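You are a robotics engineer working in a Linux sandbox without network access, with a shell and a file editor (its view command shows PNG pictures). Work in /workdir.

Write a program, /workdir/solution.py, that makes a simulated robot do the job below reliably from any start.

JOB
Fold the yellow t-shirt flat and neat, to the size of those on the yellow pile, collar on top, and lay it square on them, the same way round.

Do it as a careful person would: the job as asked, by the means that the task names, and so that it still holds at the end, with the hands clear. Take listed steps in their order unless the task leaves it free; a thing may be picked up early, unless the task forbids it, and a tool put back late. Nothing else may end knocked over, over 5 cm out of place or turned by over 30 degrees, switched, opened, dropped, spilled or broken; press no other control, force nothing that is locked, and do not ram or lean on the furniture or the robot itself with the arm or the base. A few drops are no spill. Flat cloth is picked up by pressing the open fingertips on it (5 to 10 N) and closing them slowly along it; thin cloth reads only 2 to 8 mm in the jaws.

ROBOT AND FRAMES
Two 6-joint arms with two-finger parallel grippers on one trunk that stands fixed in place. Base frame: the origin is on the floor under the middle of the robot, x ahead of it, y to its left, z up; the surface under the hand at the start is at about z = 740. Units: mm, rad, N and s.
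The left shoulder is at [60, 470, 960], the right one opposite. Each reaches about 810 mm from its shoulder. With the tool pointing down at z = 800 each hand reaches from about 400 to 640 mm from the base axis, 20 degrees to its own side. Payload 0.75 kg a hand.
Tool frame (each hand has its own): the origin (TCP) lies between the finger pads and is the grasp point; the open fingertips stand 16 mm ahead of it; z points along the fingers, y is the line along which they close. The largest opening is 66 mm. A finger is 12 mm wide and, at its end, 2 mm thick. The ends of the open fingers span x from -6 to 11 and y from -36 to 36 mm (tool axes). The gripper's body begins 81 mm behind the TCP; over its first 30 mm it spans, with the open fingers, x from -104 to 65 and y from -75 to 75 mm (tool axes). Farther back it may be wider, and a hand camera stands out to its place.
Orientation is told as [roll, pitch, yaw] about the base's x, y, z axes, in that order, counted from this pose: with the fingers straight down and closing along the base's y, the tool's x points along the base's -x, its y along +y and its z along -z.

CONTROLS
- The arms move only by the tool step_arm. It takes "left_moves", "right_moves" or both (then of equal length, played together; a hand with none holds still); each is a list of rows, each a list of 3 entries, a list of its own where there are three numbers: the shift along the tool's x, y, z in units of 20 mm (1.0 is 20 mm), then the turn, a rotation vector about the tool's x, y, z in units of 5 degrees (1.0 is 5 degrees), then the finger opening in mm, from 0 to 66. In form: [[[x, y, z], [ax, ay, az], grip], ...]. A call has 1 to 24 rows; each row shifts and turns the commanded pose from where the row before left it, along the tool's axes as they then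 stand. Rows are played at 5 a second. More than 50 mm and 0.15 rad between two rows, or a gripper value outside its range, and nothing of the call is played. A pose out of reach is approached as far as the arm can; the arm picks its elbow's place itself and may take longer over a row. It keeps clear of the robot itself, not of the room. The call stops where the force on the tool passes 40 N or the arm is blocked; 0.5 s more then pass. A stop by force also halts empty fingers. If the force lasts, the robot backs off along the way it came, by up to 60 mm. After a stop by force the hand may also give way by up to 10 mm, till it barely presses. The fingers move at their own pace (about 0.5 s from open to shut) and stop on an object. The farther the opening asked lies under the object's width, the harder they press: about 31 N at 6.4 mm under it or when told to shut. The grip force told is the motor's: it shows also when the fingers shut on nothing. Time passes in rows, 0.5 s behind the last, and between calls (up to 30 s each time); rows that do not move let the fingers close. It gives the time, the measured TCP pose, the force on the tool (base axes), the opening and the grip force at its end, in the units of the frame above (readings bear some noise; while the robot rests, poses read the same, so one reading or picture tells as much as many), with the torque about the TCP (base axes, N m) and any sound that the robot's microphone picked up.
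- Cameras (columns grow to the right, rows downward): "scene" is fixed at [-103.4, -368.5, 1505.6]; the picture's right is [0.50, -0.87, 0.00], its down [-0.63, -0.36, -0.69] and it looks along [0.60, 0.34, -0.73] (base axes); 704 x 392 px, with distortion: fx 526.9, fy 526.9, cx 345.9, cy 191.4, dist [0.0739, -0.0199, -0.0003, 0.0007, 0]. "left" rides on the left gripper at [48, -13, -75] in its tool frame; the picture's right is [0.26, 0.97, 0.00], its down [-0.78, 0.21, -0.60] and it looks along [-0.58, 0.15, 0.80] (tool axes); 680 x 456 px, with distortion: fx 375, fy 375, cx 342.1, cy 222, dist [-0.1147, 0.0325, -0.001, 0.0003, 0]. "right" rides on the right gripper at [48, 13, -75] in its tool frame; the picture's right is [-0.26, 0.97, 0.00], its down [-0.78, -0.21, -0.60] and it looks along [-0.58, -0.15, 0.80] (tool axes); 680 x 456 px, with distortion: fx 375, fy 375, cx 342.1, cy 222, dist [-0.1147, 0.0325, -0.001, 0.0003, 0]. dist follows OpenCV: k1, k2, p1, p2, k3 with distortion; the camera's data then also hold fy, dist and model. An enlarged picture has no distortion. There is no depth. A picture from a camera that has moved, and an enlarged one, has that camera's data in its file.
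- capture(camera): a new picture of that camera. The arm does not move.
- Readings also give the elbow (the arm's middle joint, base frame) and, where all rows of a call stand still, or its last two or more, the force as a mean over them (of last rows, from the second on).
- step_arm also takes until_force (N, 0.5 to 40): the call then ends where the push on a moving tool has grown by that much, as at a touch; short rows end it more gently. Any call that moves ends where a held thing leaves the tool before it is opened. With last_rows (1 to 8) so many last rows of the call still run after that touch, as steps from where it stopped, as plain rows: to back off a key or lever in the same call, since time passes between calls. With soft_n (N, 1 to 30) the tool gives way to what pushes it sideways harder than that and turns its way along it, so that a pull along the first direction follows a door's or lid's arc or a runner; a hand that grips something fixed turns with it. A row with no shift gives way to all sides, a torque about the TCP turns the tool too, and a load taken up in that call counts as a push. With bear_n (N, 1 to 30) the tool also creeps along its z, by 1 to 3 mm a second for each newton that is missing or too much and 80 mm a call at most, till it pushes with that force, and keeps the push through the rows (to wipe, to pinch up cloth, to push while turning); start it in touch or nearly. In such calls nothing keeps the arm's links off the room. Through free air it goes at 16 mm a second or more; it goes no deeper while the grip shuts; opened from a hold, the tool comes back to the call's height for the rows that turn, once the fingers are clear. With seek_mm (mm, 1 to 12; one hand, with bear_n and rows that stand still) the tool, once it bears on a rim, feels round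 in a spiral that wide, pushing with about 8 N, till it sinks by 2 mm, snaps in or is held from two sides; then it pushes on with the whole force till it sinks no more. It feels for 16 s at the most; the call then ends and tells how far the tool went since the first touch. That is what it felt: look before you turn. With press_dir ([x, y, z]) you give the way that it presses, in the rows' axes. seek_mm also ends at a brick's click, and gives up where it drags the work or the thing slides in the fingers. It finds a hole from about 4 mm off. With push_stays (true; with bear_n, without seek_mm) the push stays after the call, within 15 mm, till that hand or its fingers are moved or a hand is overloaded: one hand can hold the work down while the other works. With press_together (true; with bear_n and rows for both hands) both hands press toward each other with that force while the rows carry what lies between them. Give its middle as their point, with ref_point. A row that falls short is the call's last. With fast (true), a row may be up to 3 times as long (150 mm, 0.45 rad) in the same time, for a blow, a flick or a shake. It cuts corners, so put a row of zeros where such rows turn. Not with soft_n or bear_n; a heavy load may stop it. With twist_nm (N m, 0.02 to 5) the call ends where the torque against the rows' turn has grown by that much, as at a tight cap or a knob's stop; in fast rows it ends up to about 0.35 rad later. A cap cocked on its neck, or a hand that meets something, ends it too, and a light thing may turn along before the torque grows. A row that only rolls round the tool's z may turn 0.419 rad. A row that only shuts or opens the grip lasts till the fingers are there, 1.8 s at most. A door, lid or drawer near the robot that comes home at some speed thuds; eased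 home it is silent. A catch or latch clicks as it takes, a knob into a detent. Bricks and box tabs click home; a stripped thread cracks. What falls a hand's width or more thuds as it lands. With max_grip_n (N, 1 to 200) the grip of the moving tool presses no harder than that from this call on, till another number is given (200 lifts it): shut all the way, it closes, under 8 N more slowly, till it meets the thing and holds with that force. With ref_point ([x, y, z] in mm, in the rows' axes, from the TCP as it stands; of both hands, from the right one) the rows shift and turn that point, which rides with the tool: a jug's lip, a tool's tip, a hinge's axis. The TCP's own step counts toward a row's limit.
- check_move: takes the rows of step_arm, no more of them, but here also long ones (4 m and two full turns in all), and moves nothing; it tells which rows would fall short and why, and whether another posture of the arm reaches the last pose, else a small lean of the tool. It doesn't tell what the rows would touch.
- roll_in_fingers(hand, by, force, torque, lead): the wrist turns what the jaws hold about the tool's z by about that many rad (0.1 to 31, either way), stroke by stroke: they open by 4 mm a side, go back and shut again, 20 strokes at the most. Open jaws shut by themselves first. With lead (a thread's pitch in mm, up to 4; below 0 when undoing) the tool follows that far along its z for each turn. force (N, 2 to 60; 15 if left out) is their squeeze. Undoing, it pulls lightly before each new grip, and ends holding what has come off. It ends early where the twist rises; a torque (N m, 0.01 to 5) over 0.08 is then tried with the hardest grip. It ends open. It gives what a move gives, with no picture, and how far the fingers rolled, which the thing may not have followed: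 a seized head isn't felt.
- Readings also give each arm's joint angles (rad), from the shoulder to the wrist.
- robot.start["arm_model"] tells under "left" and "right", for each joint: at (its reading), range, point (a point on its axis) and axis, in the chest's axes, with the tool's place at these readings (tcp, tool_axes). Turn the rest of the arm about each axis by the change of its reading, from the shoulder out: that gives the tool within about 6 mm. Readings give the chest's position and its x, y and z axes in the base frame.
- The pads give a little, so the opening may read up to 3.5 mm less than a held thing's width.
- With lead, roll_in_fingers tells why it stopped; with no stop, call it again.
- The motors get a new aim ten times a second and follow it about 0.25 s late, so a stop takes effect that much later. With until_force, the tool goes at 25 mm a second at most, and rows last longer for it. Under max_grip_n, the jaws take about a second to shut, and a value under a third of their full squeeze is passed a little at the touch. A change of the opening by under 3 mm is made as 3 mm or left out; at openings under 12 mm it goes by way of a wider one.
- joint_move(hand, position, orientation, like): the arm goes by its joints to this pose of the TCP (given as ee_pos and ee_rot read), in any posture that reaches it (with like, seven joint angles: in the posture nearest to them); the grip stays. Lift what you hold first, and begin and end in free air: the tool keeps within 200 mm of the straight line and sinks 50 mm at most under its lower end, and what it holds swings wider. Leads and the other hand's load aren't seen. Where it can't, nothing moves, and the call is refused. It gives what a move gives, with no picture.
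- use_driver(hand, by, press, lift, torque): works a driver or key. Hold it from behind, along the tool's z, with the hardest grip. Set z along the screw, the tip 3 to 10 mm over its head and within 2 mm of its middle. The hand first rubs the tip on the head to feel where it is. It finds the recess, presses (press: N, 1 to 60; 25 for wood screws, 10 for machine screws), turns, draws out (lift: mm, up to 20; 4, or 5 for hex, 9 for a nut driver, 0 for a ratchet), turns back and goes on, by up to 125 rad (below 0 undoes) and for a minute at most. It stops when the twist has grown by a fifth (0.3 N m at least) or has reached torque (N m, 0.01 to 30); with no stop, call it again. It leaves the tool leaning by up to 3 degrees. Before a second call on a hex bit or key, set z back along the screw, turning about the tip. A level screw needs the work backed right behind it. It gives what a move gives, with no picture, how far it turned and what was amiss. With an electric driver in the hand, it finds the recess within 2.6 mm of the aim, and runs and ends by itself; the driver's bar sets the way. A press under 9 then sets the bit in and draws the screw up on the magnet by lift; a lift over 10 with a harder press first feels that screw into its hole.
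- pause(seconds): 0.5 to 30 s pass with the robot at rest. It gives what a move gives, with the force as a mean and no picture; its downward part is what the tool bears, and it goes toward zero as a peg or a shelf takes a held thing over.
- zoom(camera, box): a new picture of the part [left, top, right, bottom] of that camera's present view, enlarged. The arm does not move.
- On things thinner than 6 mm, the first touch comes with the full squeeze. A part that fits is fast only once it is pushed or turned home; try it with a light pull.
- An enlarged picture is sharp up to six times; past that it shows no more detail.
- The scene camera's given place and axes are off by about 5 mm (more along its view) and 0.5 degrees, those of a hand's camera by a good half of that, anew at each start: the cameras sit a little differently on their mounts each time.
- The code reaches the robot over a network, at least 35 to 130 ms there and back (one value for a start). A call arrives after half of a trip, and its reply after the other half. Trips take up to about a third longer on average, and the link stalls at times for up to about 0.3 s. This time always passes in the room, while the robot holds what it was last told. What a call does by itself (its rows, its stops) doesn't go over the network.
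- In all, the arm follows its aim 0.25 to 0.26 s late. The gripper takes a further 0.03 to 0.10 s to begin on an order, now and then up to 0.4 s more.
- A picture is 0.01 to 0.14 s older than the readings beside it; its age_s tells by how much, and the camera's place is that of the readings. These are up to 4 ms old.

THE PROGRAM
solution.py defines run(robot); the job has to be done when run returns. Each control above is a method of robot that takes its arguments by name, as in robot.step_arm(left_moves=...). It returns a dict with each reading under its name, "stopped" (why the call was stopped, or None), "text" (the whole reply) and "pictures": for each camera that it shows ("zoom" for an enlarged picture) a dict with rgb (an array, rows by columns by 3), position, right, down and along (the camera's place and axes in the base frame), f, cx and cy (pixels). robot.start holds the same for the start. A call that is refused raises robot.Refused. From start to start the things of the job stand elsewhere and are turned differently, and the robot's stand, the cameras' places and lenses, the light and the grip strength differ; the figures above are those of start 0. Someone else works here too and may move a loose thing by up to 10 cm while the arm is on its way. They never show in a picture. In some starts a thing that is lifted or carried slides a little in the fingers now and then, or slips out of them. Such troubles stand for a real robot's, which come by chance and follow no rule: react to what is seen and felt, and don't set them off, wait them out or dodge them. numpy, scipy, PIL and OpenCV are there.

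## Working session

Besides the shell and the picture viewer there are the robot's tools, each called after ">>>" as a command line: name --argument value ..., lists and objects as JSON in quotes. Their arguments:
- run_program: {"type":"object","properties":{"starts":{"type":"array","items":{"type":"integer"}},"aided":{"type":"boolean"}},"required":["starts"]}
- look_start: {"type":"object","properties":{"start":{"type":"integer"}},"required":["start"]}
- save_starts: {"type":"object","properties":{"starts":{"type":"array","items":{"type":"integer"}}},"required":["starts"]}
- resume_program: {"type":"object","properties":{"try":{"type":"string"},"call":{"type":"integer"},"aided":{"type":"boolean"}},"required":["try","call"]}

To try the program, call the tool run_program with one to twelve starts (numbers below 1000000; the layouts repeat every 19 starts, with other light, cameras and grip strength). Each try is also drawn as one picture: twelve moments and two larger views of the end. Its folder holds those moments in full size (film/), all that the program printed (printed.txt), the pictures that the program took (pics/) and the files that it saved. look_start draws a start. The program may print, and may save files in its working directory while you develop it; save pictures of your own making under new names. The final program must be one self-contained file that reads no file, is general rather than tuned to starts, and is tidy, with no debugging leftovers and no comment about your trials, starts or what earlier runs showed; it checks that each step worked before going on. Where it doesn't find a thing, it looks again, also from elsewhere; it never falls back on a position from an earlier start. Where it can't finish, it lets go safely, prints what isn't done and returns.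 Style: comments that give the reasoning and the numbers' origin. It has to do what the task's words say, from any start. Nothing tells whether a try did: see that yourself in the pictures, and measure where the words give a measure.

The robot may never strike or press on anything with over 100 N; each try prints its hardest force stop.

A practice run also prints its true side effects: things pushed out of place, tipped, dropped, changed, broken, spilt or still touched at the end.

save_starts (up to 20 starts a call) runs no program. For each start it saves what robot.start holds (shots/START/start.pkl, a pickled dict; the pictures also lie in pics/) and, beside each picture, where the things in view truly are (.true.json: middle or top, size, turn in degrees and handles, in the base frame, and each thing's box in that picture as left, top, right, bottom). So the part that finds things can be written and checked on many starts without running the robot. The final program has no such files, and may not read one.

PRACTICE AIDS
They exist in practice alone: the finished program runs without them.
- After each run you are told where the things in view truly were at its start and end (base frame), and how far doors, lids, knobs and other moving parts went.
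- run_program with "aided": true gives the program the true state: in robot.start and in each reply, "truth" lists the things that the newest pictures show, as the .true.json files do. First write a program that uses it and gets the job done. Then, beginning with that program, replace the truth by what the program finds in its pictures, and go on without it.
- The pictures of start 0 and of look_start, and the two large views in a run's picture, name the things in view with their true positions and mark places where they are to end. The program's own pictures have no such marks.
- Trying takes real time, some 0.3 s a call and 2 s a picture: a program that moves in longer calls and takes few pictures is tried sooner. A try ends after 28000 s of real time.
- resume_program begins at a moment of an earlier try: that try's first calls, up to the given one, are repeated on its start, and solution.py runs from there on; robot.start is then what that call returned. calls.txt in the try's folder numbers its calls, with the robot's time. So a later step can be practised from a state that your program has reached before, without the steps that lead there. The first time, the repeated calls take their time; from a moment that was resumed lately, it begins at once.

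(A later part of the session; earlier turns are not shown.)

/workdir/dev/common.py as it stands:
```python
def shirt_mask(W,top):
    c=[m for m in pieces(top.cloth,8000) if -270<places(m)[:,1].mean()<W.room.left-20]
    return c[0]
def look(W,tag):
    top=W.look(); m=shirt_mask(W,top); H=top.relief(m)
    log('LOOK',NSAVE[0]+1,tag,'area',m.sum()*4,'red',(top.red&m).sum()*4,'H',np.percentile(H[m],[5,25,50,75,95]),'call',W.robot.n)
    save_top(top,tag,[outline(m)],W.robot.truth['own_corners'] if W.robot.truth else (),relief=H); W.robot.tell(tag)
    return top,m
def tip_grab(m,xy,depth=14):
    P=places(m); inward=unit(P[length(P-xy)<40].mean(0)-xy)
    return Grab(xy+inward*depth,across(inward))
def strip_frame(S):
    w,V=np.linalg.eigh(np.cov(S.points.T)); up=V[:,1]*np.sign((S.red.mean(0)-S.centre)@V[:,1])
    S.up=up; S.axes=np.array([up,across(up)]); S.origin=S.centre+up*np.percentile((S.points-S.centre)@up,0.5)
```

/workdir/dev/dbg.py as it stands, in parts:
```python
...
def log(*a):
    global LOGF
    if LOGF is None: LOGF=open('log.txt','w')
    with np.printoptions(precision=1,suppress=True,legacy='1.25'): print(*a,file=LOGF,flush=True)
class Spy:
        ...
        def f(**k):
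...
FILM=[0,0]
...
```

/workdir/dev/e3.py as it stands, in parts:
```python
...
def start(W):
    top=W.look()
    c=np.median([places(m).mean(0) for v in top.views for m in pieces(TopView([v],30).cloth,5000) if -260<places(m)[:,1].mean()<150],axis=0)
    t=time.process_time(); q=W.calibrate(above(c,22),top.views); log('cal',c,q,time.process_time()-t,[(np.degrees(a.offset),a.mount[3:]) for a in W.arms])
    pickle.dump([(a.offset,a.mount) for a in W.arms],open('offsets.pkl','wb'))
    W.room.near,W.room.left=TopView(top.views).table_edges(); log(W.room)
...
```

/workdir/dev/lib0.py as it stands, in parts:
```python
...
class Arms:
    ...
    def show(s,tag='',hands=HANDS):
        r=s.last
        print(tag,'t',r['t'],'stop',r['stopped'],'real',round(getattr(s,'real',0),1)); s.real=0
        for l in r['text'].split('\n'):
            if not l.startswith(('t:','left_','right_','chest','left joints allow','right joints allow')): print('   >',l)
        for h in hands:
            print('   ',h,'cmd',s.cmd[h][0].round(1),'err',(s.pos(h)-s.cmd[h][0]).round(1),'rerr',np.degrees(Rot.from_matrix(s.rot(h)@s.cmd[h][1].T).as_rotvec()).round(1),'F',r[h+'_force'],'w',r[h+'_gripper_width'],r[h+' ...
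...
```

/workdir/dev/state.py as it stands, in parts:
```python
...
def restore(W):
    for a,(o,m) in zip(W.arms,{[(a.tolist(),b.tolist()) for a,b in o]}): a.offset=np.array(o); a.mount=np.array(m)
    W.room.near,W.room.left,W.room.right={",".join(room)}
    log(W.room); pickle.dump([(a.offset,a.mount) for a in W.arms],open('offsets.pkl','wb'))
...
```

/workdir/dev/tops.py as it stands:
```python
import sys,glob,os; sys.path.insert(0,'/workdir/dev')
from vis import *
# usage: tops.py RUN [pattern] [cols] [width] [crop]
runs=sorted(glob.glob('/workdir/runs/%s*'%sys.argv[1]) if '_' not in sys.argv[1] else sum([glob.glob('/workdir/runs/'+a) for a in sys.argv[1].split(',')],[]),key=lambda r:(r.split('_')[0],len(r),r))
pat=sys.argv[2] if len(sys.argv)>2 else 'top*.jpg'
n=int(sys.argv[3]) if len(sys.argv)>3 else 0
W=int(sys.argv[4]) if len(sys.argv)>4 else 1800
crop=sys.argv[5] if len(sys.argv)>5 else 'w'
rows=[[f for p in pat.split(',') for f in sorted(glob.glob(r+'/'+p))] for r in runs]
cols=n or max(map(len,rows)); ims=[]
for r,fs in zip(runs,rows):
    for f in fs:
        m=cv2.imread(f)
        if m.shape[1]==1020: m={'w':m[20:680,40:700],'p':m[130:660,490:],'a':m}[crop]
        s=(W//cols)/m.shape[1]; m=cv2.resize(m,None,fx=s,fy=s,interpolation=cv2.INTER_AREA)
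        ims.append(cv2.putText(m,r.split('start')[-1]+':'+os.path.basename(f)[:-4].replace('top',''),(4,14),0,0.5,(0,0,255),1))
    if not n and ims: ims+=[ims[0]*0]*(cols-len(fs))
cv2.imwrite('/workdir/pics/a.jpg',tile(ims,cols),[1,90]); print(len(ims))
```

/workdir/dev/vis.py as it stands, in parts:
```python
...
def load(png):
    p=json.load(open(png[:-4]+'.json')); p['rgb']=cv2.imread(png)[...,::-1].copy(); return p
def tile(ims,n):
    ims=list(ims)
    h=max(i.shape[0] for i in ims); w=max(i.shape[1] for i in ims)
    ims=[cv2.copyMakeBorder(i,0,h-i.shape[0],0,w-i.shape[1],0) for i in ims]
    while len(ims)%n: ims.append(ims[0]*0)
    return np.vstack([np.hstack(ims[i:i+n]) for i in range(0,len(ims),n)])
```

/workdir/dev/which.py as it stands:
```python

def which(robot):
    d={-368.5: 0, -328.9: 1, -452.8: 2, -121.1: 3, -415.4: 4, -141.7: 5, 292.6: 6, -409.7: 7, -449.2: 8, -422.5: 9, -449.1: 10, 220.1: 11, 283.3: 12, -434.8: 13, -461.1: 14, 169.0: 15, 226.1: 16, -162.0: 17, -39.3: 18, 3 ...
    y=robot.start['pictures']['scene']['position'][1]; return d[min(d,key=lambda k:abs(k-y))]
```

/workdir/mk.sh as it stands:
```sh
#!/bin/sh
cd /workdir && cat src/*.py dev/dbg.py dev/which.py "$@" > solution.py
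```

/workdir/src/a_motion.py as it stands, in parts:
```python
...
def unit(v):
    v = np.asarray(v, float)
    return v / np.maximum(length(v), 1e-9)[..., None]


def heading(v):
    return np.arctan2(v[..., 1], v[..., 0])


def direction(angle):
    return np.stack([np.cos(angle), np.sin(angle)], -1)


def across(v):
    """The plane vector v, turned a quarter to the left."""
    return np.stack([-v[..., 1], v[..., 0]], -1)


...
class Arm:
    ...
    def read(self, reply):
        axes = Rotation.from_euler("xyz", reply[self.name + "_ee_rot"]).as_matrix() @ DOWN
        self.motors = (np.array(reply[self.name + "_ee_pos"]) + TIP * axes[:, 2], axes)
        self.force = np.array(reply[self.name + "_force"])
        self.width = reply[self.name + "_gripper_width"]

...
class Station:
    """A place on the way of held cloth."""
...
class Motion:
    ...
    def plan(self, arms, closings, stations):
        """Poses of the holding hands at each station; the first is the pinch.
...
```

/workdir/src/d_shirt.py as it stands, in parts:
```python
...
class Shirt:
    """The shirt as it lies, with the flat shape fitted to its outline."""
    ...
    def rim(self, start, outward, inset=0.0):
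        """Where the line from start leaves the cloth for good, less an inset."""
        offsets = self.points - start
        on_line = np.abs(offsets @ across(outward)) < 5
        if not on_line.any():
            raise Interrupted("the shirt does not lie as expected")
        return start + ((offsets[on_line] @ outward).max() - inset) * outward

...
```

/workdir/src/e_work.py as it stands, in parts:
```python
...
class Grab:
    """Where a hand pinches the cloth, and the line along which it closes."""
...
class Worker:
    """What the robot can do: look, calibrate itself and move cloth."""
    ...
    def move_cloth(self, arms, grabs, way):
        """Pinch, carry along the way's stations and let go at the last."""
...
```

View /workdir/pics/a.jpg

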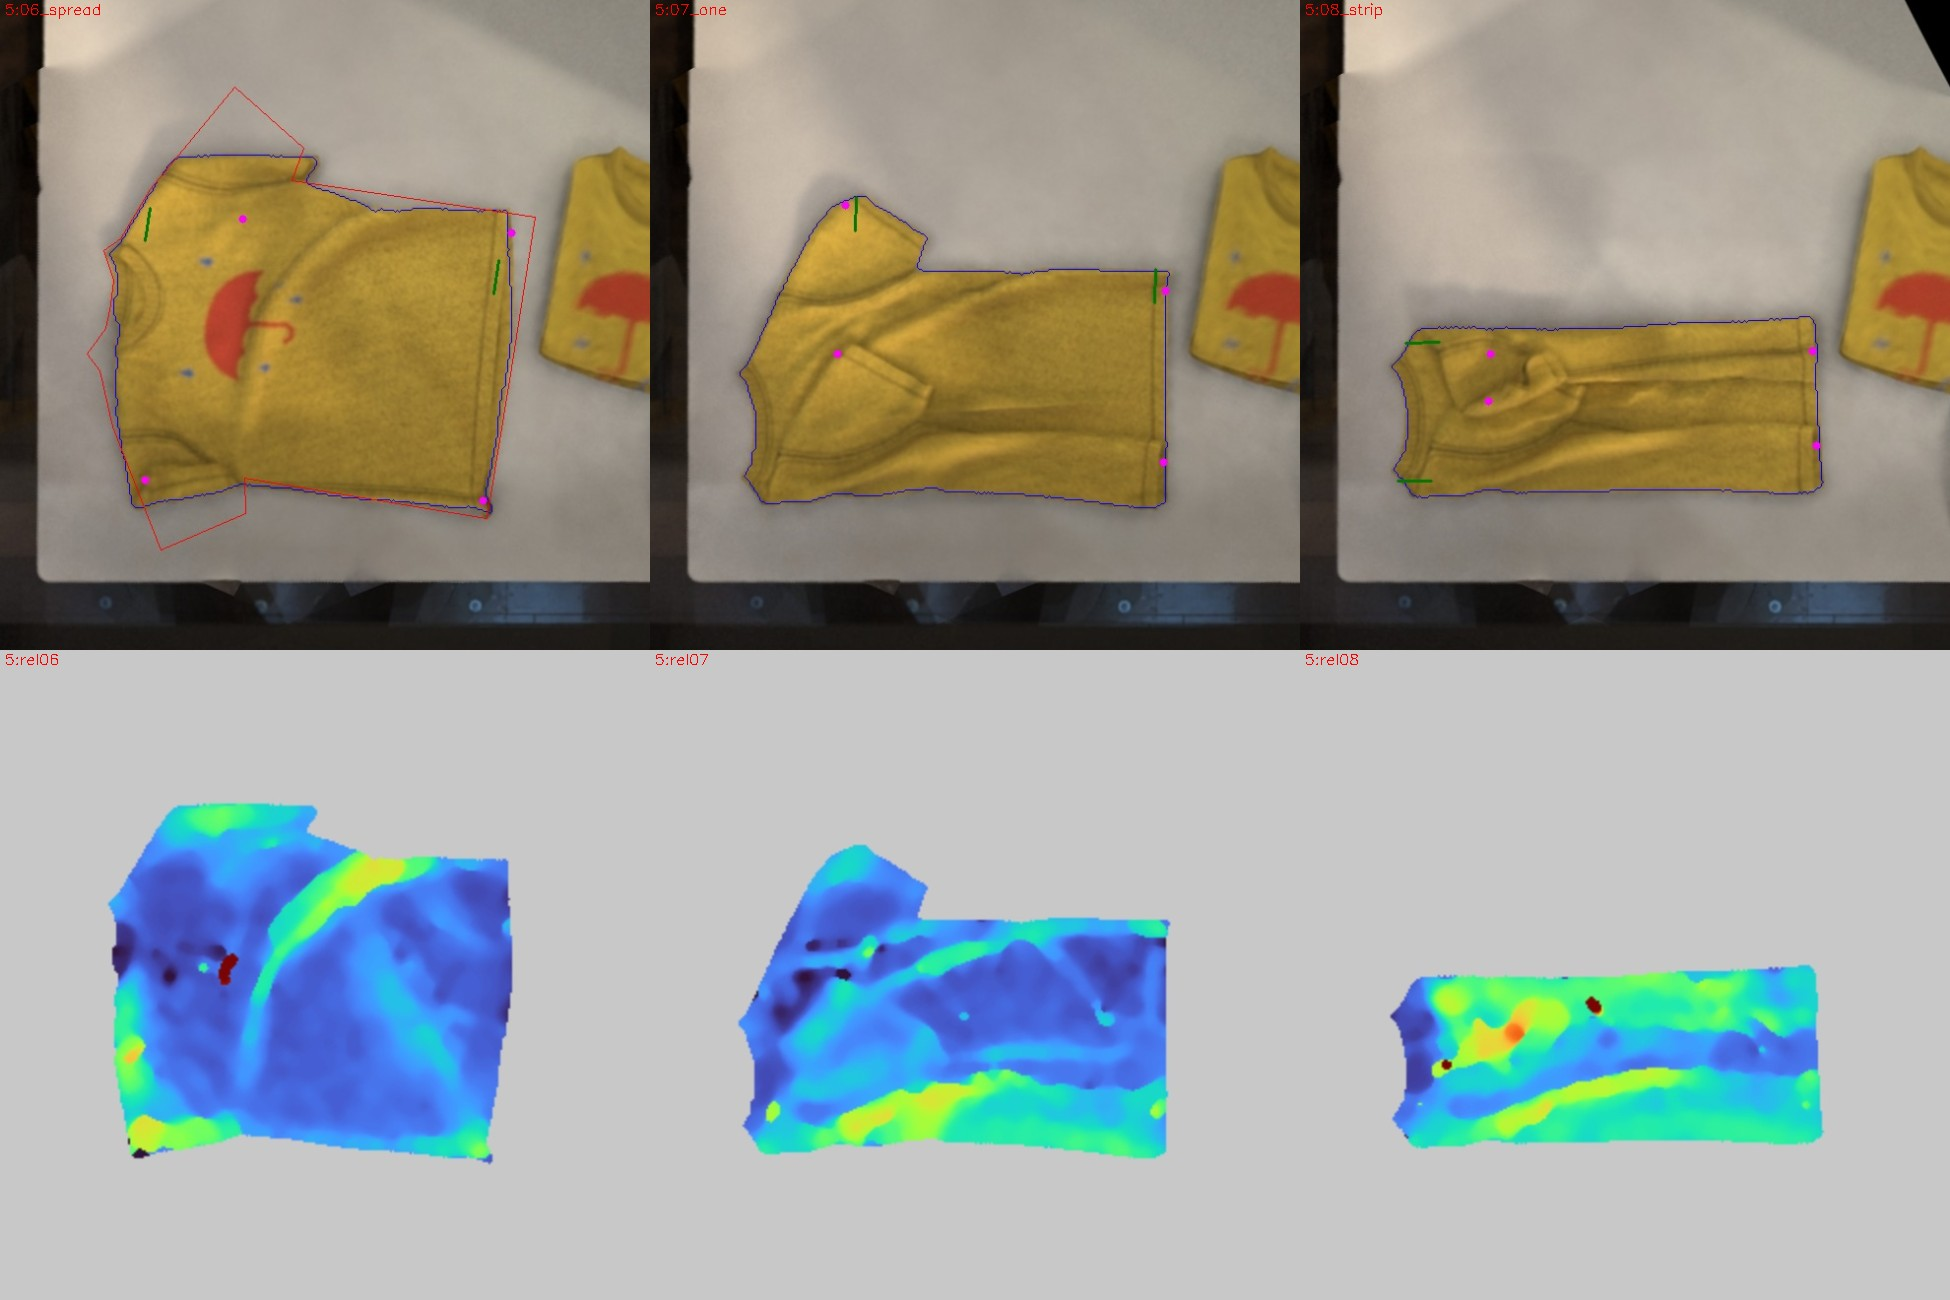

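```bash
cd /workdir && cat dev/state.py dev/st.py dev/f2.py; python3 dev/state.py 012_start5; cat dev/st.py
cat > dev/g1.py <<'E'

def strip_axes(S,hint):
    r=cv2.minAreaRect(np.float32(S.points)); a=np.radians(r[2])
    up=max((direction(a+k*np.pi/2) for k in range(4)),key=lambda d:d@hint)
    S.up=up; S.axes=np.array([up,across(up)]); S.origin=S.rim(np.array(r[0]),-up)
def half(W):
    top,m=look(W,'strip'); S=Shirt(top,m); strip_axes(S,np.array([0,1])); up=S.up; out=-S.axes[1]
    ends=[S.rim(S.origin+360*up,out*s) for s in(1,-1)]
    grabs=[Grab(S.rim(e-s*20*out,up,17),unit(up+0.4*s*out),40) for e,s in zip(ends,(1,-1))]
    mid=(grabs[0].spot+grabs[1].spot)/2; Ln=(mid-S.origin)@up; log('length',Ln)
    st=lambda s,h,**k:Station([(*(g.spot-s*up+k_*3*out),h) for g,k_ in zip(grabs,(1,-1))],step=25,**k)
    s0=70
    way=[st(s0/2,120),st(s0,Ln-s0-95),st(s0,Ln-200),st(s0+50,Ln-215),st(s0+125,100),st(s0+170,28,lean=0.8*up,care=1)]
    FILM[0]=4
    W.move_cloth(W.arms,grabs,way); FILM[0]=0
def run(robot):
    robot=Spy(robot); W=Worker(robot); robot.motion=W.motion; restore(W)
    try:
        half(W); look(W,'packet')
    except Exception as e: log(traceback.format_exc()); print(repr(e)[:100])
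E
./mk.sh dev/st.py dev/common.py dev/g1.py
```

```text
import sys,pickle,re
r=sys.argv[1]; o=pickle.load(open(f'/workdir/runs/{r}/offsets.pkl','rb'))
room=re.findall(r'Room\(near=([\d.-]+), left=([\d.-]+), right=([\d.-]+)',open(f'/workdir/runs/{r}/log.txt').read())[-1]
open('/workdir/dev/st.py','w').write(f'''
def restore(W):
    for a,(o,m) in zip(W.arms,{[(a.tolist(),b.tolist()) for a,b in o]}): a.offset=np.array(o); a.mount=np.array(m)
    W.room.near,W.room.left,W.room.right={",".join(room)}
    log(W.room); pickle.dump([(a.offset,a.mount) for a in W.arms],open('offsets.pkl','wb'))
''')

def restore(W):
    for a,(o,m) in zip(W.arms,[([-0.00842589554026982, 0.0034473017081572436, -0.008672484852190836, 0.0034511219208094752, -0.022224737370314652, -0.051252342232638776], [-0.0019822597642469427, -0.00226898895910939, -8.601430000457903e-05, -3.796209731723998, -0.6726443114739262, -0.05869984761182611]), ([-0.0145141963762468, 0.0016295383263026288, -0.0012831851322144525, 0.01949043915680505, 0.0032459330124434264, -0.07501071281937632], [0.001502474522677021, -0.0034925657598862954, -0.00014448804445123186, -3.0175043843008993, -2.622216513991692, 0.5451107648574017])]): a.offset=np.array(o); a.mount=np.array(m)
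    W.room.near,W.room.left,W.room.right=176.0,190.0,-580.0
    log(W.room); pickle.dump([(a.offset,a.mount) for a in W.arms],open('offsets.pkl','wb'))

def edge_at(S,u,side,inset):
    Q=(S.points-S.origin)@S.axes.T; v=Q[np.abs(Q[:,0]-u)<12,1]*side
    return S.place((u,v.max()-inset),side)
def run(robot):
    fake='Fake' in str(robot); robot=Spy(robot); W=Worker(robot); robot.motion=M=W.motion; L,R=W.arms
    if not fake: restore(W)
    try:
        top,m=look(W,'strip'); S=Shirt(top,m); strip_frame(S); draw([S.place(SHAPE)],colour=(0,0,255)); FILM[0]=5
        grabs=[Grab(edge_at(S,195,side,11),S.up) for side in(-1,1)]
        half=length(grabs[0].spot-grabs[1].spot)/2+3; mid=(grabs[0].spot+grabs[1].spot)/2
        rot=wrap(np.pi-heading(S.up))
        st=lambda c,h,tw,**k:Station([(*(c+s*half*across(direction(heading(S.up)+tw))),h) for s in(-1,1)],tw,step=30,**k)
        W.move_cloth(W.arms,grabs,[st(mid,255,0),st((290,-60),255,rot),st((330,-60),200,rot),st((440,-60),70,rot),st((550,-60),20,rot,lean=(-0.5,0),care=1)])
        top,m=look(W,'half')
        P=places(m); yc=(P[:,1].min()+P[:,1].max())/2; x=P[np.abs(P[:,1]-yc)<15,0].max()
        g=Grab(np.array([x-12,yc]),np.array([1.,0]),44)
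        pc=np.array([462.,-498]); up=direction(np.radians(-109+90)); tw=wrap(heading(up)-np.pi)
        W.room.right=-680
        at=lambda u,h,**k:Station([(*(pc+u*up),42+h)],tw,step=30,**k)
        W.move_cloth([R],[g],[Station([(x-100,yc,170)],step=30),Station([(x-170,yc,300)],step=30),at(112,255),at(105,215),at(30,150),at(-50,70),at(-100,20,lean=0.6*up,care=1)])
        top=TopView(W.views_from([{R:(470,-420,500)},{R:(470,-520,500)}]),55); save_top(top,'pile',height=55); robot.tell()
    except Exception: log(traceback.format_exc()); print(traceback.format_exc()[-200:])

def restore(W):
    for a,(o,m) in zip(W.arms,[([0.0029869623159955016, 0.006418279281076108, -0.0017149854713916452, -0.01606976499128311, -0.019701135017946802, -0.017315126697482666], [-0.0007688628461987644, 0.0019829932048053282, 0.000503114554152026, 0.08714114631005111, -2.7200287526700833, -0.9777965035247839]), ([-0.015342828543810626, 0.0038088254888161083, 0.0008454720706098358, 0.03189463803520471, -0.012588206269432219, 0.0296491597858628], [-0.003240057902724487, 0.002764895699944414, -0.00012590144363298371, 1.7909095394013586, 2.068383582440484, -0.7111304958526818])]): a.offset=np.array(o); a.mount=np.array(m)
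    W.room.near,W.room.left,W.room.right=210.0,240.0,-580.0
    log(W.room); pickle.dump([(a.offset,a.mount) for a in W.arms],open('offsets.pkl','wb'))
```

```bash
cd /workdir && sed -i 's/st(s0,Ln-200),st(s0+50,Ln-215),st(s0+125,100),st(s0+170,28/st(s0+10,Ln-200),st(s0+60,Ln-215),st(s0+135,105),st(s0+190,28/' dev/g1.py && ./mk.sh dev/st.py dev/common.py dev/g1.py
```

```text
(no output)
```

>>> resume_program --try "012_start5" --call 151 --aided true

```text
start 5: the program ran to its end; ended at 269 s after 34 calls; force stops 0; side effects: none; picture: runs/013_start5/film.png
truly, at the start (base frame, mm): yellow t-shirt middle [458.0, -106.0, 762.0], its own corners (two of the hem, then the upper outer ends) [[420.0, -146.0, 743.0], [460.0, -99.0, 742.0], [512.0, -152.0, 741.0], [375.0, -15.0, 742.0]], the middle of its top edge [488.0, -57.0, 742.0], 22% lying open; folded yellow t-shirt middle [522.0, -367.0, 771.0], turned -103.0 degrees; folded yellow t-shirt middle [518.0, -378.0, 750.0], turned -106.0 degrees
truly, at the end (base frame, mm): yellow t-shirt middle [377.0, -59.0, 755.0], its own corners (two of the hem, then the upper outer ends) [[437.0, -161.0, 750.0], [345.0, -183.0, 747.0], [422.0, -85.0, 751.0], [491.0, 44.0, 749.0]], the middle of its top edge [382.0, -79.0, 767.0], 30% lying open; folded yellow t-shirt middle [522.0, -367.0, 771.0], turned -103.0 degrees
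```

```bash
cd /workdir; ls runs | tail -1; cut -c1-200 runs/013_start5/log.txt; python3 dev/tops.py 013_start5 'top*.jpg,rel02.jpg,snap*.jpg' 3 1950 w
```

```text
013_start5
Room(near=210.0, left=240.0, right=-580.0)
  #1 rows 4 t 231.3 real 1 | l at [ 471  122 1135] err [-6 -2  5] F [ 0 -1  3] w 65.9 | r at [ 490 -171 1149] err [-3 -2  6] F [-2 -1 -1] w 65.6
  #4 rows 4 t 232.9 real 4 | l at [ 408  158 1157] err [-1 -4  0] F [  7 -10   6] w 65.9 | r at [ 413 -224 1157] err [ 3 -2  0] F [6 7 6] w 65.6
LOOK 1 strip area 72236 red 0 H [ 1.9  7.6 12.5 16.8 25. ] call 6
TRUTH strip {'centre': [386.0, -19.0, 748.0], 'corners': [[473.0, -243.0, 745.0], [460.0, 166.0, 741.0], [296.0, 169.0, 754.0], [305.0, -250.0, 756.0]], 'top_z': 785.0, 'own_corners': [[443.0, -241.0,
length 406.17016210088366
MOVE ['left', 'right'] [(array([446.9, 157.1]), 70.0), (array([314.5, 162.9]), 113.0)] to [[457.0, -103.0, 28.0], [319.0, -97.0, 28.0]]
  plan cost 4.10 cpu 1.6 [('l', 'off', 0.0, 'z0', array([ 0., -0.]), 'z1', array([ 0.1, -0.6])), ('r', 'off', 15.0, 'z0', array([0.5, 0.4]), 'z1', array([0.4, 0.1]))]
  #7 rows 18 t 241.2 real 14 | l at [443 153 830] err [-4 -4 10] F [0 1 2] w 40.0 | r at [317 157 828] err [ 3 -6  8] F [ -2 -11   3] w 39.7
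  #8 rows 2 t 242.2 real 15 | l at [445 151 776] err [-2 -6 11] F [ 1 -2  2] w 40.0 | r at [318 158 771] err [ 3 -5  6] F [-2 -8  2] w 39.7
  #9 rows 3 t 243.4 real 19 | l at [450 156 743] err [ 1 -7 14] F [ 1 -2  5] w 40.0 | r at [316 166 746] err [ 4 -1 13] F [ -3 -11   6] w 39.7
  #10 rows 1 t 244.2 real 22 | l at [450 155 742] err [ 1 -7 15] F [-1  1  8] w 40.0 | r at [316 168 746] err [ 5  0 15] F [ -3 -11   8] w 39.7
  #11 rows 8 t 246.4 real 33 | l at [448 153 742] err [  0 -10  13] F [-2 -1  8] w 1.9 | r at [321 169 746] err [10  1 13] F [1 5 5] w 6.4
  #12 rows 2 t 247.9 real 40 | l at [442 158 752] err [-5  0 -3] F [ 4 -4 -4] w 1.9 | r at [319 158 747] err [ 5 -5 -8] F [ 4 13 -6] w 3.2
  #13 rows 4 t 249.3 real 47 | l at [443 134 818] err [-6  0 -7] F [ 1  0 -4] w 1.9 | r at [317 135 817] err [ 4 -5 -8] F [ 5 14 -3] w 3.2
  #15 rows 4 t 250.8 real 56 | l at [448 111 891] err [-4  1 -9] F [ 0  1 -4] w 1.9 | r at [318 114 891] err [  5  -2 -10] F [ 4 11 -2] w 3.2
  #17 rows 4 t 252.3 real 66 | l at [447  85 972] err [-5 -2 -9] F [ 0  0 -4] w 1.9 | r at [314  90 967] err [  1  -3 -14] F [ 1  2 -5] w 3.2
  #19 rows 4 t 253.8 real 75 | l at [447  45 942] err [-6  1  6] F [-8  8 -2] w 1.6 | r at [316  48 931] err [ 1 -1 -5] F [ 4 10  0] w 3.2
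  #21 rows 4 t 255.3 real 84 | l at [449 -11 894] err [-6 -1  6] F [-9 10 -1] w 1.6 | r at [318  -9 884] err [ 2 -4 -4] F [ 4 11 -1] w 3.2
  #23 rows 4 t 256.8 real 93 | l at [453 -61 835] err [-3  0  9] F [-6  6  2] w 1.6 | r at [321 -59 824] err [ 3 -3 -1] F [ 4  9 -4] w 3.2
  #25 rows 3 t 258.2 real 102 | l at [ 455 -104  781] err [-3 -2 12] F [ 2 -2  2] w 1.6 | r at [325 -95 779] err [ 6  2 11] F [0 2 3] w 3.2
  #27 rows 7 t 260.3 real 115 | l at [446 -82 864] err [ -7   0 -12] F [ 2 -3 -3] w 29.8 | r at [ 307 -107  874] err [ 2 -7 -6] F [ 0  0 -4] w 30.4
  #28 rows 24 t 265.7 real 122 | l at [ 479  173 1148] err [ 1 48 17] F [-8  8 -7] w 65.6 | r at [ 491 -171 1149] err [-1 -2  7] F [-2 -2 -1] w 65.9
  #29 rows 2 t 266.7 real 122 | l at [ 473  126 1137] err [-5  2  7] F [-7 10 -6] w 65.6 | r at [ 491 -171 1150] err [-1 -2  7] F [ 0 -2  0] w 65.9
  #32 rows 4 t 268.3 real 125 | l at [ 408  161 1157] err [-2 -1  0] F [ 7 -9  6] w 65.6 | r at [ 411 -221 1158] err [1 1 1] F [6 7 5] w 65.9
LOOK 2 packet area 44144 red 2148 H [ 9.2 20.5 27.3 32.3 39.4] call 34
TRUTH packet {'centre': [377.0, -59.0, 755.0], 'corners': [[471.0, -155.0, 752.0], [480.0, 55.0, 756.0], [265.0, 3.0, 759.0], [304.0, -195.0, 756.0]], 'top_z': 800.0, 'own_corners': [[437.0, -161.0, 7
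10
```

View /workdir/pics/a.jpg

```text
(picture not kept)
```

```bash
cd /workdir && grep -A22 'LOOK 7' runs/012_start5/log.txt | cut -c1-330; which gcc cc clang g++; python3 -c "import numba" ; python3 -c "import mujoco"; ls runs/012_start5 runs/012_start5/film runs/012_start5/pics | head -120 | tr '\n' ' '
```

```text
LOOK 7 one area 103492 red 0 H [-0.4  1.6  4.9 10.4 19.6] call 136
TRUTH one {'centre': [403.0, -18.0, 746.0], 'corners': [[522.0, -246.0, 754.0], [583.0, 100.0, 748.0], [290.0, 169.0, 755.0], [289.0, -244.0, 756.0]], 'top_z': 769.0, 'own_corners': [[504.0, -244.0, 742.0], [330.0, -242.0, 747.0], [440.0, 89.0, 753.0], [591.0, 81.0, 742.0]], 'lies_open': 0.71, 'neck': [366.0, 176.0, 742.0]}
d [104.07997983527179, 38.73137273435961]
MOVE ['left', 'right'] [(array([582. ,  70.8]), -1.0), (array([ 509.3, -233.7]), -1.0)] to [[392.0, 79.0, 14.0], [450.0, -236.0, 14.0]]
  plan cost 1.42 cpu 0.4 [('l', 'off', 15.0, 'z0', array([ 0.1, -0.5]), 'z1', array([0.3, 0.1])), ('r', 'off', -0.0, 'z0', array([0., 0.]), 'z1', array([ 0.3, -0. ]))]
  #137 rows 14 t 212.3 real 877 | l at [580  70 819] err [-2 -1 -1] F [-12   6   1] w 33.9 | r at [ 510 -230  824] err [0 4 4] F [0 0 2] w 33.9
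  #138 rows 2 t 213.3 real 878 | l at [582  69 770] err [ 0 -2  5] F [ 2 -1  2] w 33.9 | r at [ 510 -229  772] err [0 5 7] F [1 1 2] w 33.9
  #139 rows 3 t 214.4 real 882 | l at [582  69 744] err [ 0 -4  8] F [-12   6   9] w 33.9 | r at [ 510 -234  741] err [1 5 8] F [2 1 2] w 33.9
  #140 rows 1 t 215.2 real 887 | l at [582  69 743] err [ 0 -4  8] F [-10   7   9] w 33.9 | r at [ 510 -234  740] err [1 5 9] F [-2 -1  6] w 34.2
  #141 rows 1 t 216.0 real 892 | l at [582  68 743] err [ 0 -4  8] F [-10   6   9] w 33.9 | r at [ 510 -233  739] err [ 1  5 11] F [-2 -1  9] w 34.6
  #142 rows 8 t 218.2 real 907 | l at [581  66 743] err [-1 -7  6] F [0 0 6] w 3.2 | r at [ 510 -232  739] err [1 7 9] F [-4 -1 10] w 2.6
  #143 rows 2 t 219.2 real 914 | l at [578  68 744] err [ -4  -3 -11] F [ 7 -5 -2] w 3.2 | r at [ 505 -234  746] err [-4  0 -9] F [ 8  5 -5] w 2.6
  #144 rows 12 t 222.2 real 935 | l at [395  79 750] err [ 3 -1 -4] F [ 6 -7 -1] w 3.2 | r at [ 450 -235  753] err [ 0  1 -1] F [ 4  3 -1] w 2.6
  #145 rows 7 t 224.2 real 946 | l at [380  82 854] err [  0   6 -13] F [ 0  0 -5] w 30.1 | r at [ 435 -241  856] err [ -3  -5 -10] F [ 1  1 -6] w 29.8
  #146 rows 15 t 227.8 real 951 | l at [ 479  125 1117] err [  1   0 -13] F [ 0  1 -4] w 65.9 | r at [ 490 -168 1142] err [-3  1  0] F [-8 -8 -7] w 65.6
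  #149 rows 4 t 229.5 real 954 | l at [ 415  161 1149] err [ 5 -1 -8] F [ 6 -8  5] w 65.9 | r at [ 410 -217 1152] err [ 0  5 -5] F [5 8 6] w 65.6
LOOK 8 strip area 72264 red 0 H [ 2.   8.  13.1 17.  24.2] call 151
TRUTH strip {'centre': [386.0, -19.0, 748.0], 'corners': [[473.0, -243.0, 745.0], [460.0, 166.0, 741.0], [296.0, 169.0, 754.0], [305.0, -250.0, 756.0]], 'top_z': 785.0, 'own_corners': [[443.0, -241.0, 751.0], [347.0, -245.0, 747.0], [440.0, 86.0, 751.0], [392.0, 88.0, 759.0]], 'lies_open': 0.49, 'neck': [373.0, 174.0, 742.0]}
widths [178.0, 170.0, 166.0, 166.0, 172.0]
length 405.1473656539174
MOVE ['left', 'right'] [(array([451.4, 155. ]), 91.0), (array([311.2, 163. ]), 91.0)] to [[457.0, 31.0, 25.0], [309.0, 39.0, 25.0]]
  plan cost 3.94 cpu 1.3 [('l', 'off', 0.0, 'z0', array([0., 0.]), 'z1', array([-0.,  0.])), ('r', 'off', 45.0, 'z0', array([0.4, 0.5]), 'z1', array([0.1, 0.4]))]
  #152 rows 19 t 237.8 real 965 | l at [450 150 822] err [-1 -5  2] F [ 2 -2  2] w 33.9 | r at [312 159 817] err [ 0 -4 -3] F [ -3 -10   3] w 33.6
runs/012_start5: calls.txt film film.png log.txt offsets.pkl pics printed.txt rel01.jpg rel02.jpg rel03.jpg rel04.jpg rel05.jpg rel06.jpg rel07.jpg rel08.jpg solution.py top01_spread.jpg top02_spread.jpg top03_spread.jpg top04_spread.jpg top05_spread.jpg top06_spread.jpg top07_one.jpg top08_strip.jpg views01.pkl views02.pkl views03.pkl views04.pkl views05.pkl views06.pkl views07.pkl views08.pkl  runs/012_start5/film: 00_0s.png 01_19s.png 02_30s.png 03_55s.png 04_77s.png 05_96s.png 06_110s.png 07_131s.png 08_161s.png 09_192s.png 10_216s.png 11_247s.png  runs/012_start5/pics: 000_left.json 000_left.png 000_right.json 000_right.png 000_scene.json 000_scene.png 002_left.json 002_left.png 003_right.json 003_right.png 005_left.json 005_left.png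 006_right.json 006_right.png 009_left.json 009_left.png 011_left.json 011_left.png 013_left.json 013_left.png 015_left.json 015_left.png 018_left.json 018_left.png 020_left.json 020_left.png 022_left.json 022_left.png 025_left.json 025_left.png 027_right.json 027_right.png 029_right.json 029_right.png 032_right.json 032_right.png 034_right.json 034_right.png 036_right.json 036_right.png 039_right.json 039_right.png 041_right.json 041_right.png 043_right.json 043_right.png 046_left.json 046_left.png 047_right.json 047_right.png 049_left.json 049_left.png 050_right.json 050_right.png 064_left.json 064_left.png 065_right.json 065_right.png 067_left.json 067_left.png 068_right.json 068_right.png 083_left.json 083_left.png 084_right.json 084_right.png 086_left.json 086_left.png 087_right.json 087_right.png 102_left.json which: no gcc in (/usr/local/sbin:/usr/local/bin:/usr/sbin:/usr/bin:/sbin:/bin)
which: no cc in (/usr/local/sbin:/usr/local/bin:/usr/sbin:/usr/bin:/sbin:/bin)
which: no clang in (/usr/local/sbin:/usr/local/bin:/usr/sbin:/usr/bin:/sbin:/bin)
which: no g++ in (/usr/local/sbin:/usr/local/bin:/usr/sbin:/usr/bin:/sbin:/bin)
Traceback (most recent call last):
  File "<string>", line 1, in <module>
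    import numba
ModuleNotFoundError: No module named 'numba'
```

View /workdir/runs/013_start5/film.png

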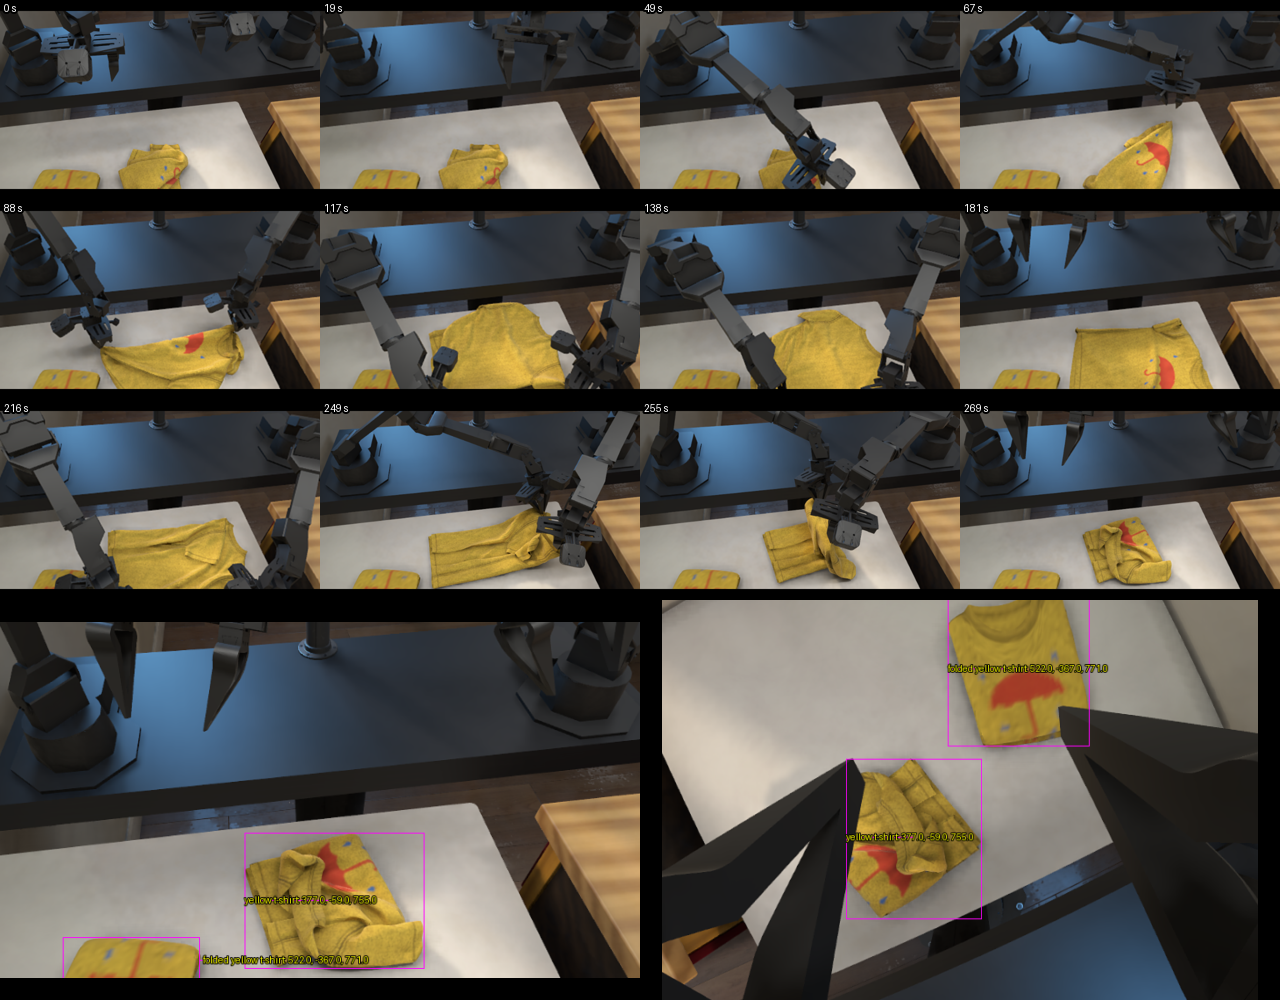

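```bash
cd /workdir && cat >> dev/common.py <<'E'
def strip_axes(S,hint):
    r=cv2.minAreaRect(np.float32(S.points)); a=np.radians(r[2])
    up=max((direction(a+k*np.pi/2) for k in range(4)),key=lambda d:d@hint)
    S.up=up; S.axes=np.array([up,across(up)]); S.origin=S.rim(np.array(r[0]),-up)
    log('RECT',np.array(r[0]),np.ptp(S.points@S.axes.T,axis=0),np.degrees(heading(up)).round())
def main(robot,f):
    robot=Spy(robot); W=Worker(robot); robot.motion=W.motion; restore(W)
    try: f(W)
    except Exception as e: log(traceback.format_exc()); print(repr(e)[:100])
E
cat > dev/g2.py <<'E'

def half(W):
    top,m=look(W,'strip'); S=Shirt(top,m); strip_axes(S,np.array([0,1])); up=S.up; out=-S.axes[1]
    ends=[S.rim(S.origin+25*up,out*s) for s in(-1,1)]
    grabs=[Grab(S.rim(e-s*20*out,-up,15),out,34) for e,s in zip(ends,(-1,1))]
    mid=(grabs[0].spot+grabs[1].spot)/2; T=((S.points-mid)@up).max()-58; log('travel',T)
    st=lambda f,h,**k:Station([(*(g.spot+f*T*up+k_*5*out),h) for g,k_ in zip(grabs,(-1,1))],step=25,**k)
    FILM[0]=6
    W.move_cloth(W.arms,grabs,[st(0.22,85),st(0.5,140),st(0.78,95),st(1,28,lean=-0.8*up,care=1)]); FILM[0]=0
    look(W,'packet')
def run(robot): main(robot,half)
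E
./mk.sh dev/st.py dev/common.py dev/g2.py; cat dev/vis.py | head -20
```

```text
import numpy as np, cv2, pickle, json
def project(p, P):
    P=np.asarray(P,float)
    d=P-np.asarray(p['position'])
    z=d@np.asarray(p['along']); zz=np.maximum(z,1e-3)
    x=d@np.asarray(p['right'])/zz; y=d@np.asarray(p['down'])/zz
    k=p.get('dist'); 
    r2=x*x+y*y
    ok=(z>1)&(r2<2.2)
    if k is not None:
        k1,k2,p1,p2,k3=k
        s=1+k1*r2+k2*r2**2+k3*r2**3
        x,y=x*s+2*p1*x*y+p2*(r2+2*x*x), y*s+p1*(r2+2*y*y)+2*p2*x*y
    u=p['f']*x+p['cx']; v=p.get('fy',p['f'])*y+p['cy']
    return np.stack([np.where(ok,u,-1e4),np.where(ok,v,-1e4)],-1)
def ortho(p,z=740,x=(0,1000),y=(-900,600),s=2.5,grid=True):
    xs=np.arange(x[1],x[0],-s); ys=np.arange(y[1],y[0],-s)
    X,Y=np.meshgrid(xs,ys,indexing='ij')
    uv=project(p,np.stack([X,Y,np.full_like(X,z)],-1)).astype(np.float32)
    im=cv2.remap(p['rgb'][...,::-1].copy(),uv[...,0],uv[...,1],cv2.INTER_LINEAR)
```

>>> resume_program --try "012_start5" --call 151 --aided true

```text
start 5: the program ran to its end; ended at 233 s after 6 calls; force stops 0; side effects: none; picture: runs/014_start5/film.png
truly, at the start (base frame, mm): yellow t-shirt middle [458.0, -106.0, 762.0], its own corners (two of the hem, then the upper outer ends) [[420.0, -146.0, 743.0], [460.0, -99.0, 742.0], [512.0, -152.0, 741.0], [375.0, -15.0, 742.0]], the middle of its top edge [488.0, -57.0, 742.0], 22% lying open; folded yellow t-shirt middle [522.0, -367.0, 771.0], turned -103.0 degrees; folded yellow t-shirt middle [518.0, -378.0, 750.0], turned -106.0 degrees
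truly, at the end (base frame, mm): yellow t-shirt middle [386.0, -19.0, 748.0], its own corners (two of the hem, then the upper outer ends) [[443.0, -241.0, 751.0], [347.0, -245.0, 747.0], [440.0, 86.0, 751.0], [392.0, 88.0, 759.0]], the middle of its top edge [373.0, 174.0, 742.0], 49% lying open; folded yellow t-shirt middle [522.0, -367.0, 771.0], turned -103.0 degrees
Unreachable("the left hand cannot follow the cloth's way")
```

```bash
cd /workdir; cat > dev/show.py <<'E'
import sys,glob,os; sys.path.insert(0,'/workdir/dev')
from vis import *
# usage: show.py [RUN] : top views + reliefs on top, snaps below
r=sorted(glob.glob('/workdir/runs/%s*'%(sys.argv[1] if len(sys.argv)>1 else '')))[-1]
def lab(m,f): return cv2.putText(np.ascontiguousarray(m),os.path.basename(f)[:-4],(4,14),0,0.5,(0,0,255),1)
ims=[]
for f in sorted(glob.glob(r+'/top*.jpg'))[-3:]+sorted(glob.glob(r+'/rel*.jpg'))[-1:]:
    m=cv2.imread(f); pile='pile' in f or ('rel' in f and 'pile' in sorted(glob.glob(r+'/top*.jpg'))[-1])
    m=m[130:650,500:] if pile else m[100:660,80:640]
    ims.append(lab(cv2.resize(m,(400,400),interpolation=cv2.INTER_AREA),f))
out=[tile(ims+[np.zeros((400,400,3),np.uint8)]*(4-len(ims)),4)]
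sn=[lab(cv2.resize(cv2.imread(f),(400,250),interpolation=cv2.INTER_AREA),f) for f in sorted(glob.glob(r+'/snap*.jpg'))]
if sn: out.append(tile(sn+[sn[0]*0]*(-len(sn)%4),4))
cv2.imwrite('/workdir/pics/a.jpg',np.vstack(out),[1,92])
print(os.path.basename(r)); 
for l in open(r+'/log.txt'):
    if not l.startswith(('TRUTH','Room')) and not (l.count('w 65')+l.count('w 66')==2 and len(sys.argv)<3): print(l.rstrip()[:170])
E
python3 dev/show.py
```

```text
014_start5
LOOK 1 strip area 72244 red 0 H [ 1.8  8.4 13.2 17.3 24.8] call 6
RECT [382.6 -32.7] [434.8 180. ] 92.0
travel 359.7804594939703
MOVE ['left', 'right'] [(array([ 318.3, -236.9]), 2.0), (array([ 456.4, -229.1]), 2.0)] to [[304.0, 123.0, 28.0], [452.0, 131.0, 28.0]]
Traceback (most recent call last):
  File "solution.py", line 960, in main
    try: f(W)
         ~^^^
  File "solution.py", line 970, in half
    W.move_cloth(W.arms,grabs,[st(0.22,85),st(0.5,140),st(0.78,95),st(1,28,lean=-0.8*up,care=1)]); FILM[0]=0
    ~~~~~~~~~~~~^^^^^^^^^^^^^^^^^^^^^^^^^^^^^^^^^^^^^^^^^^^^^^^^^^^^^^^^^^^^^^^^^^^^^^^^^^^^^^^^^
  File "solution.py", line 912, in _m
    return _move(self,arms,grabs,way,*a,**k)
  File "solution.py", line 801, in move_cloth
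    stations, poses, _ = self.plan(arms, grabs, way)
                         ~~~~~~~~~^^^^^^^^^^^^^^^^^^
  File "solution.py", line 796, in plan
    poses, cost = self.motion.plan(arms, [grab.closing for grab in grabs], stations)
                  ~~~~~~~~~~~~~~~~^^^^^^^^^^^^^^^^^^^^^^^^^^^^^^^^^^^^^^^^^^^^^^^^^^
  File "solution.py", line 916, in _p
    t=time.process_time(); poses,cost=_plan(self,arms,closings,stations)
                                      ~~~~~^^^^^^^^^^^^^^^^^^^^^^^^^^^^^
  File "solution.py", line 335, in plan
    costs[arm], plans[arm] = self.plan_hand(arm, tips[:, i], closings[i], stations, balls[self.other(arm)])
                             ~~~~~~~~~~~~~~^^^^^^^^^^^^^^^^^^^^^^^^^^^^^^^^^^^^^^^^^^^^^^^^^^^^^^^^^^^^^^^^
  File "solution.py", line 379, in plan_hand
    raise Unreachable(f"the {arm.name} hand cannot follow the cloth's way")
<run_path>.Unreachable: the left hand cannot follow the cloth's way
```

View /workdir/pics/a.jpg

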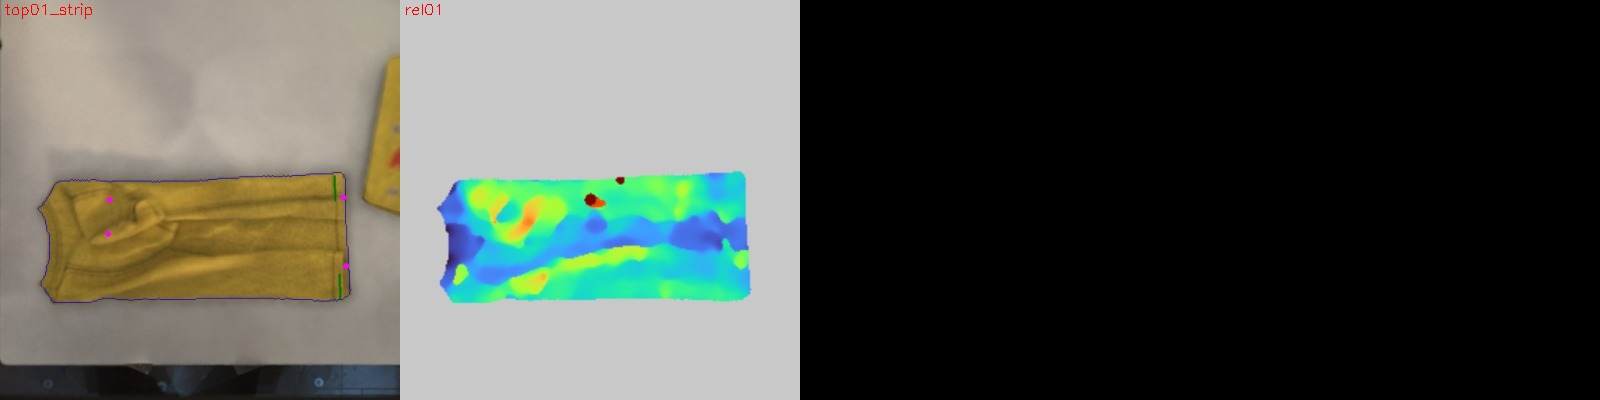

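```bash
cd /workdir && cat dev/off.py && cat > /tmp/t1.py <<'E'
exec(open('/workdir/dev/off.py').read())
import pickle
class Rb: start=pickle.load(open('/workdir/shots/0/start.pkl','rb'))
W=Worker(Rb()); W.room.left=200
for swap in (1,-1):
  for ang in (60,75,90,105,120):
    up=direction(np.radians(ang)); out=-across(up); txt=''
    for cx in (370,420):
      for cy in (-40,-20,0,20):
        c=np.array([cx,cy]); T=355
        grabs=[Grab(c-200*up+s*swap*70*out,out) for s in(-1,1)]
        st=lambda f,h,**k:Station([(*(g.spot+f*T*up),h) for g in grabs],step=25,**k)
        try: txt+=' %5.1f'%W.plan(W.arms,grabs,[st(0.22,85),st(0.5,140),st(0.78,95),st(1,28,lean=-0.8*up,care=1)])[2]
        except Unreachable as e: txt+='   -'+str(e)[4]+' '
      txt+=' |'
    print(swap,ang,txt)
E
python3 /tmp/t1.py
```

```text
import sys,pickle,glob,os; sys.path.insert(0,'/workdir/dev')
exec(''.join(open(f).read() for f in sorted(glob.glob('/workdir/src/*.py'))+['/workdir/dev/dbg.py']))
from vis import tile
def log(*a):
    with np.printoptions(precision=1,suppress=True): print(*a)
def load_views(f):
    out=[]
    for d in pickle.load(open(f,'rb')):
        v=View.__new__(View); v.__dict__.update(d); v.rgb=cv2.imdecode(d['rgb'],1); out.append(v)
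    return out
  plan cost 5.05 cpu 1.3 [('l', 'off', np.float64(15.0), 'z0', array([-0.2, -0.6]), 'z1', array([0., 0.])), ('r', 'off', np.float64(15.0), 'z0', array([-0., -0.]), 'z1', array([0.3, 0.7]))]
1 60    -l    -l    -r    -r  |   5.0   -r    -r    -r  |
1 75    -l    -l    -r    -r  |   -l    -r    -r    -r  |
1 90    -l    -l    -l    -r  |   -l    -l    -l    -l  |
1 105    -l    -l    -l    -l  |   -l    -l    -l    -l  |
1 120    -l    -l    -l    -l  |   -l    -l    -l    -l  |
-1 60    -l    -l    -l    -l  |   -l    -l    -l    -l  |
-1 75    -l    -l    -l    -l  |   -l    -l    -l    -l  |
-1 90    -l    -l    -l    -l  |   -l    -l    -l    -l  |
-1 105    -l    -l    -l    -l  |   -l    -l    -l    -l  |
-1 120    -l    -l    -l    -l  |   -l    -l    -l    -l  |
```

```bash
cd /workdir && cat > /tmp/t1.py <<'E'
exec(open('/workdir/dev/off.py').read())
import pickle
def log(*a): pass
class Rb: start=pickle.load(open('/workdir/shots/0/start.pkl','rb'))
W=Worker(Rb()); W.room.left=200
for ang in (80,90):
    up=direction(np.radians(ang)); out=-across(up); txt=''
    for hx in (335,360,385):
      for hy in (-240,-220,-200,-180):
        c=np.array([hx,hy])
        grabs=[Grab(c+s*70*out,out) for s in(-1,1)]
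        st=lambda f,h,**k:Station([(*(g.spot+f*up),h) for g in grabs],step=25,**k)
        try: txt+=' %5.1f'%W.plan(W.arms,grabs,[st(60,110),st(110,200),st(200,120),st(290,28,lean=-0.8*up,care=1)])[2]
        except Unreachable as e:
            try: W.plan([W.left],grabs[:1],[]); ok='+'
            except Unreachable: ok=' '
            txt+='   -'+str(e)[4]+ok
      txt+=' |'
    print(ang,txt)
E
python3 /tmp/t1.py
```

```text
80    -l    -l    2.8   3.2 |   -l    -l    3.7   4.6 |   -l    -l    4.8   4.8 |
90    -l    -l    -l    3.7 |   -l    -l    3.1   3.6 |   -l    -l    -l    3.7 |
```

```bash
cd /workdir && cat > dev/g2.py <<'E'

def half(W):
    g=Grab(np.array([374.,148]),np.array([0,1.]),36); W.room.left=262
    W.move_cloth([W.left],[g],[Station([(378,208,10)],step=15)])
    top,m=look(W,'strip'); S=Shirt(top,m); strip_axes(S,np.array([0,1])); up=S.up; out=-S.axes[1]
    ends=[S.rim(S.origin+25*up,out*s) for s in(-1,1)]
    grabs=[Grab(S.rim(e-s*18*out,-up,15),out,36) for e,s in zip(ends,(-1,1))]
    mid=(grabs[0].spot+grabs[1].spot)/2; T=((S.points-mid)@up).max()-58; log('travel',T)
    st=lambda f,h,**k:Station([(*(g.spot+f*up+k_*5*out),h) for g,k_ in zip(grabs,(-1,1))],step=25,**k)
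    FILM[0]=6
    for drag in (0,20,40,60):
        try:
            W.move_cloth(W.arms,grabs,[st(0.2*T-drag/3,90),st(0.5*T-drag*1.2,160+drag/2),st(0.78*T-drag,100),st(T-drag,28,lean=-0.8*up,care=1)]); break
        except Unreachable as e: log(e)
    FILM[0]=0
    look(W,'packet')
def run(robot): main(robot,half)
E
./mk.sh dev/st.py dev/common.py dev/g2.py
```

```text
(no output)
```

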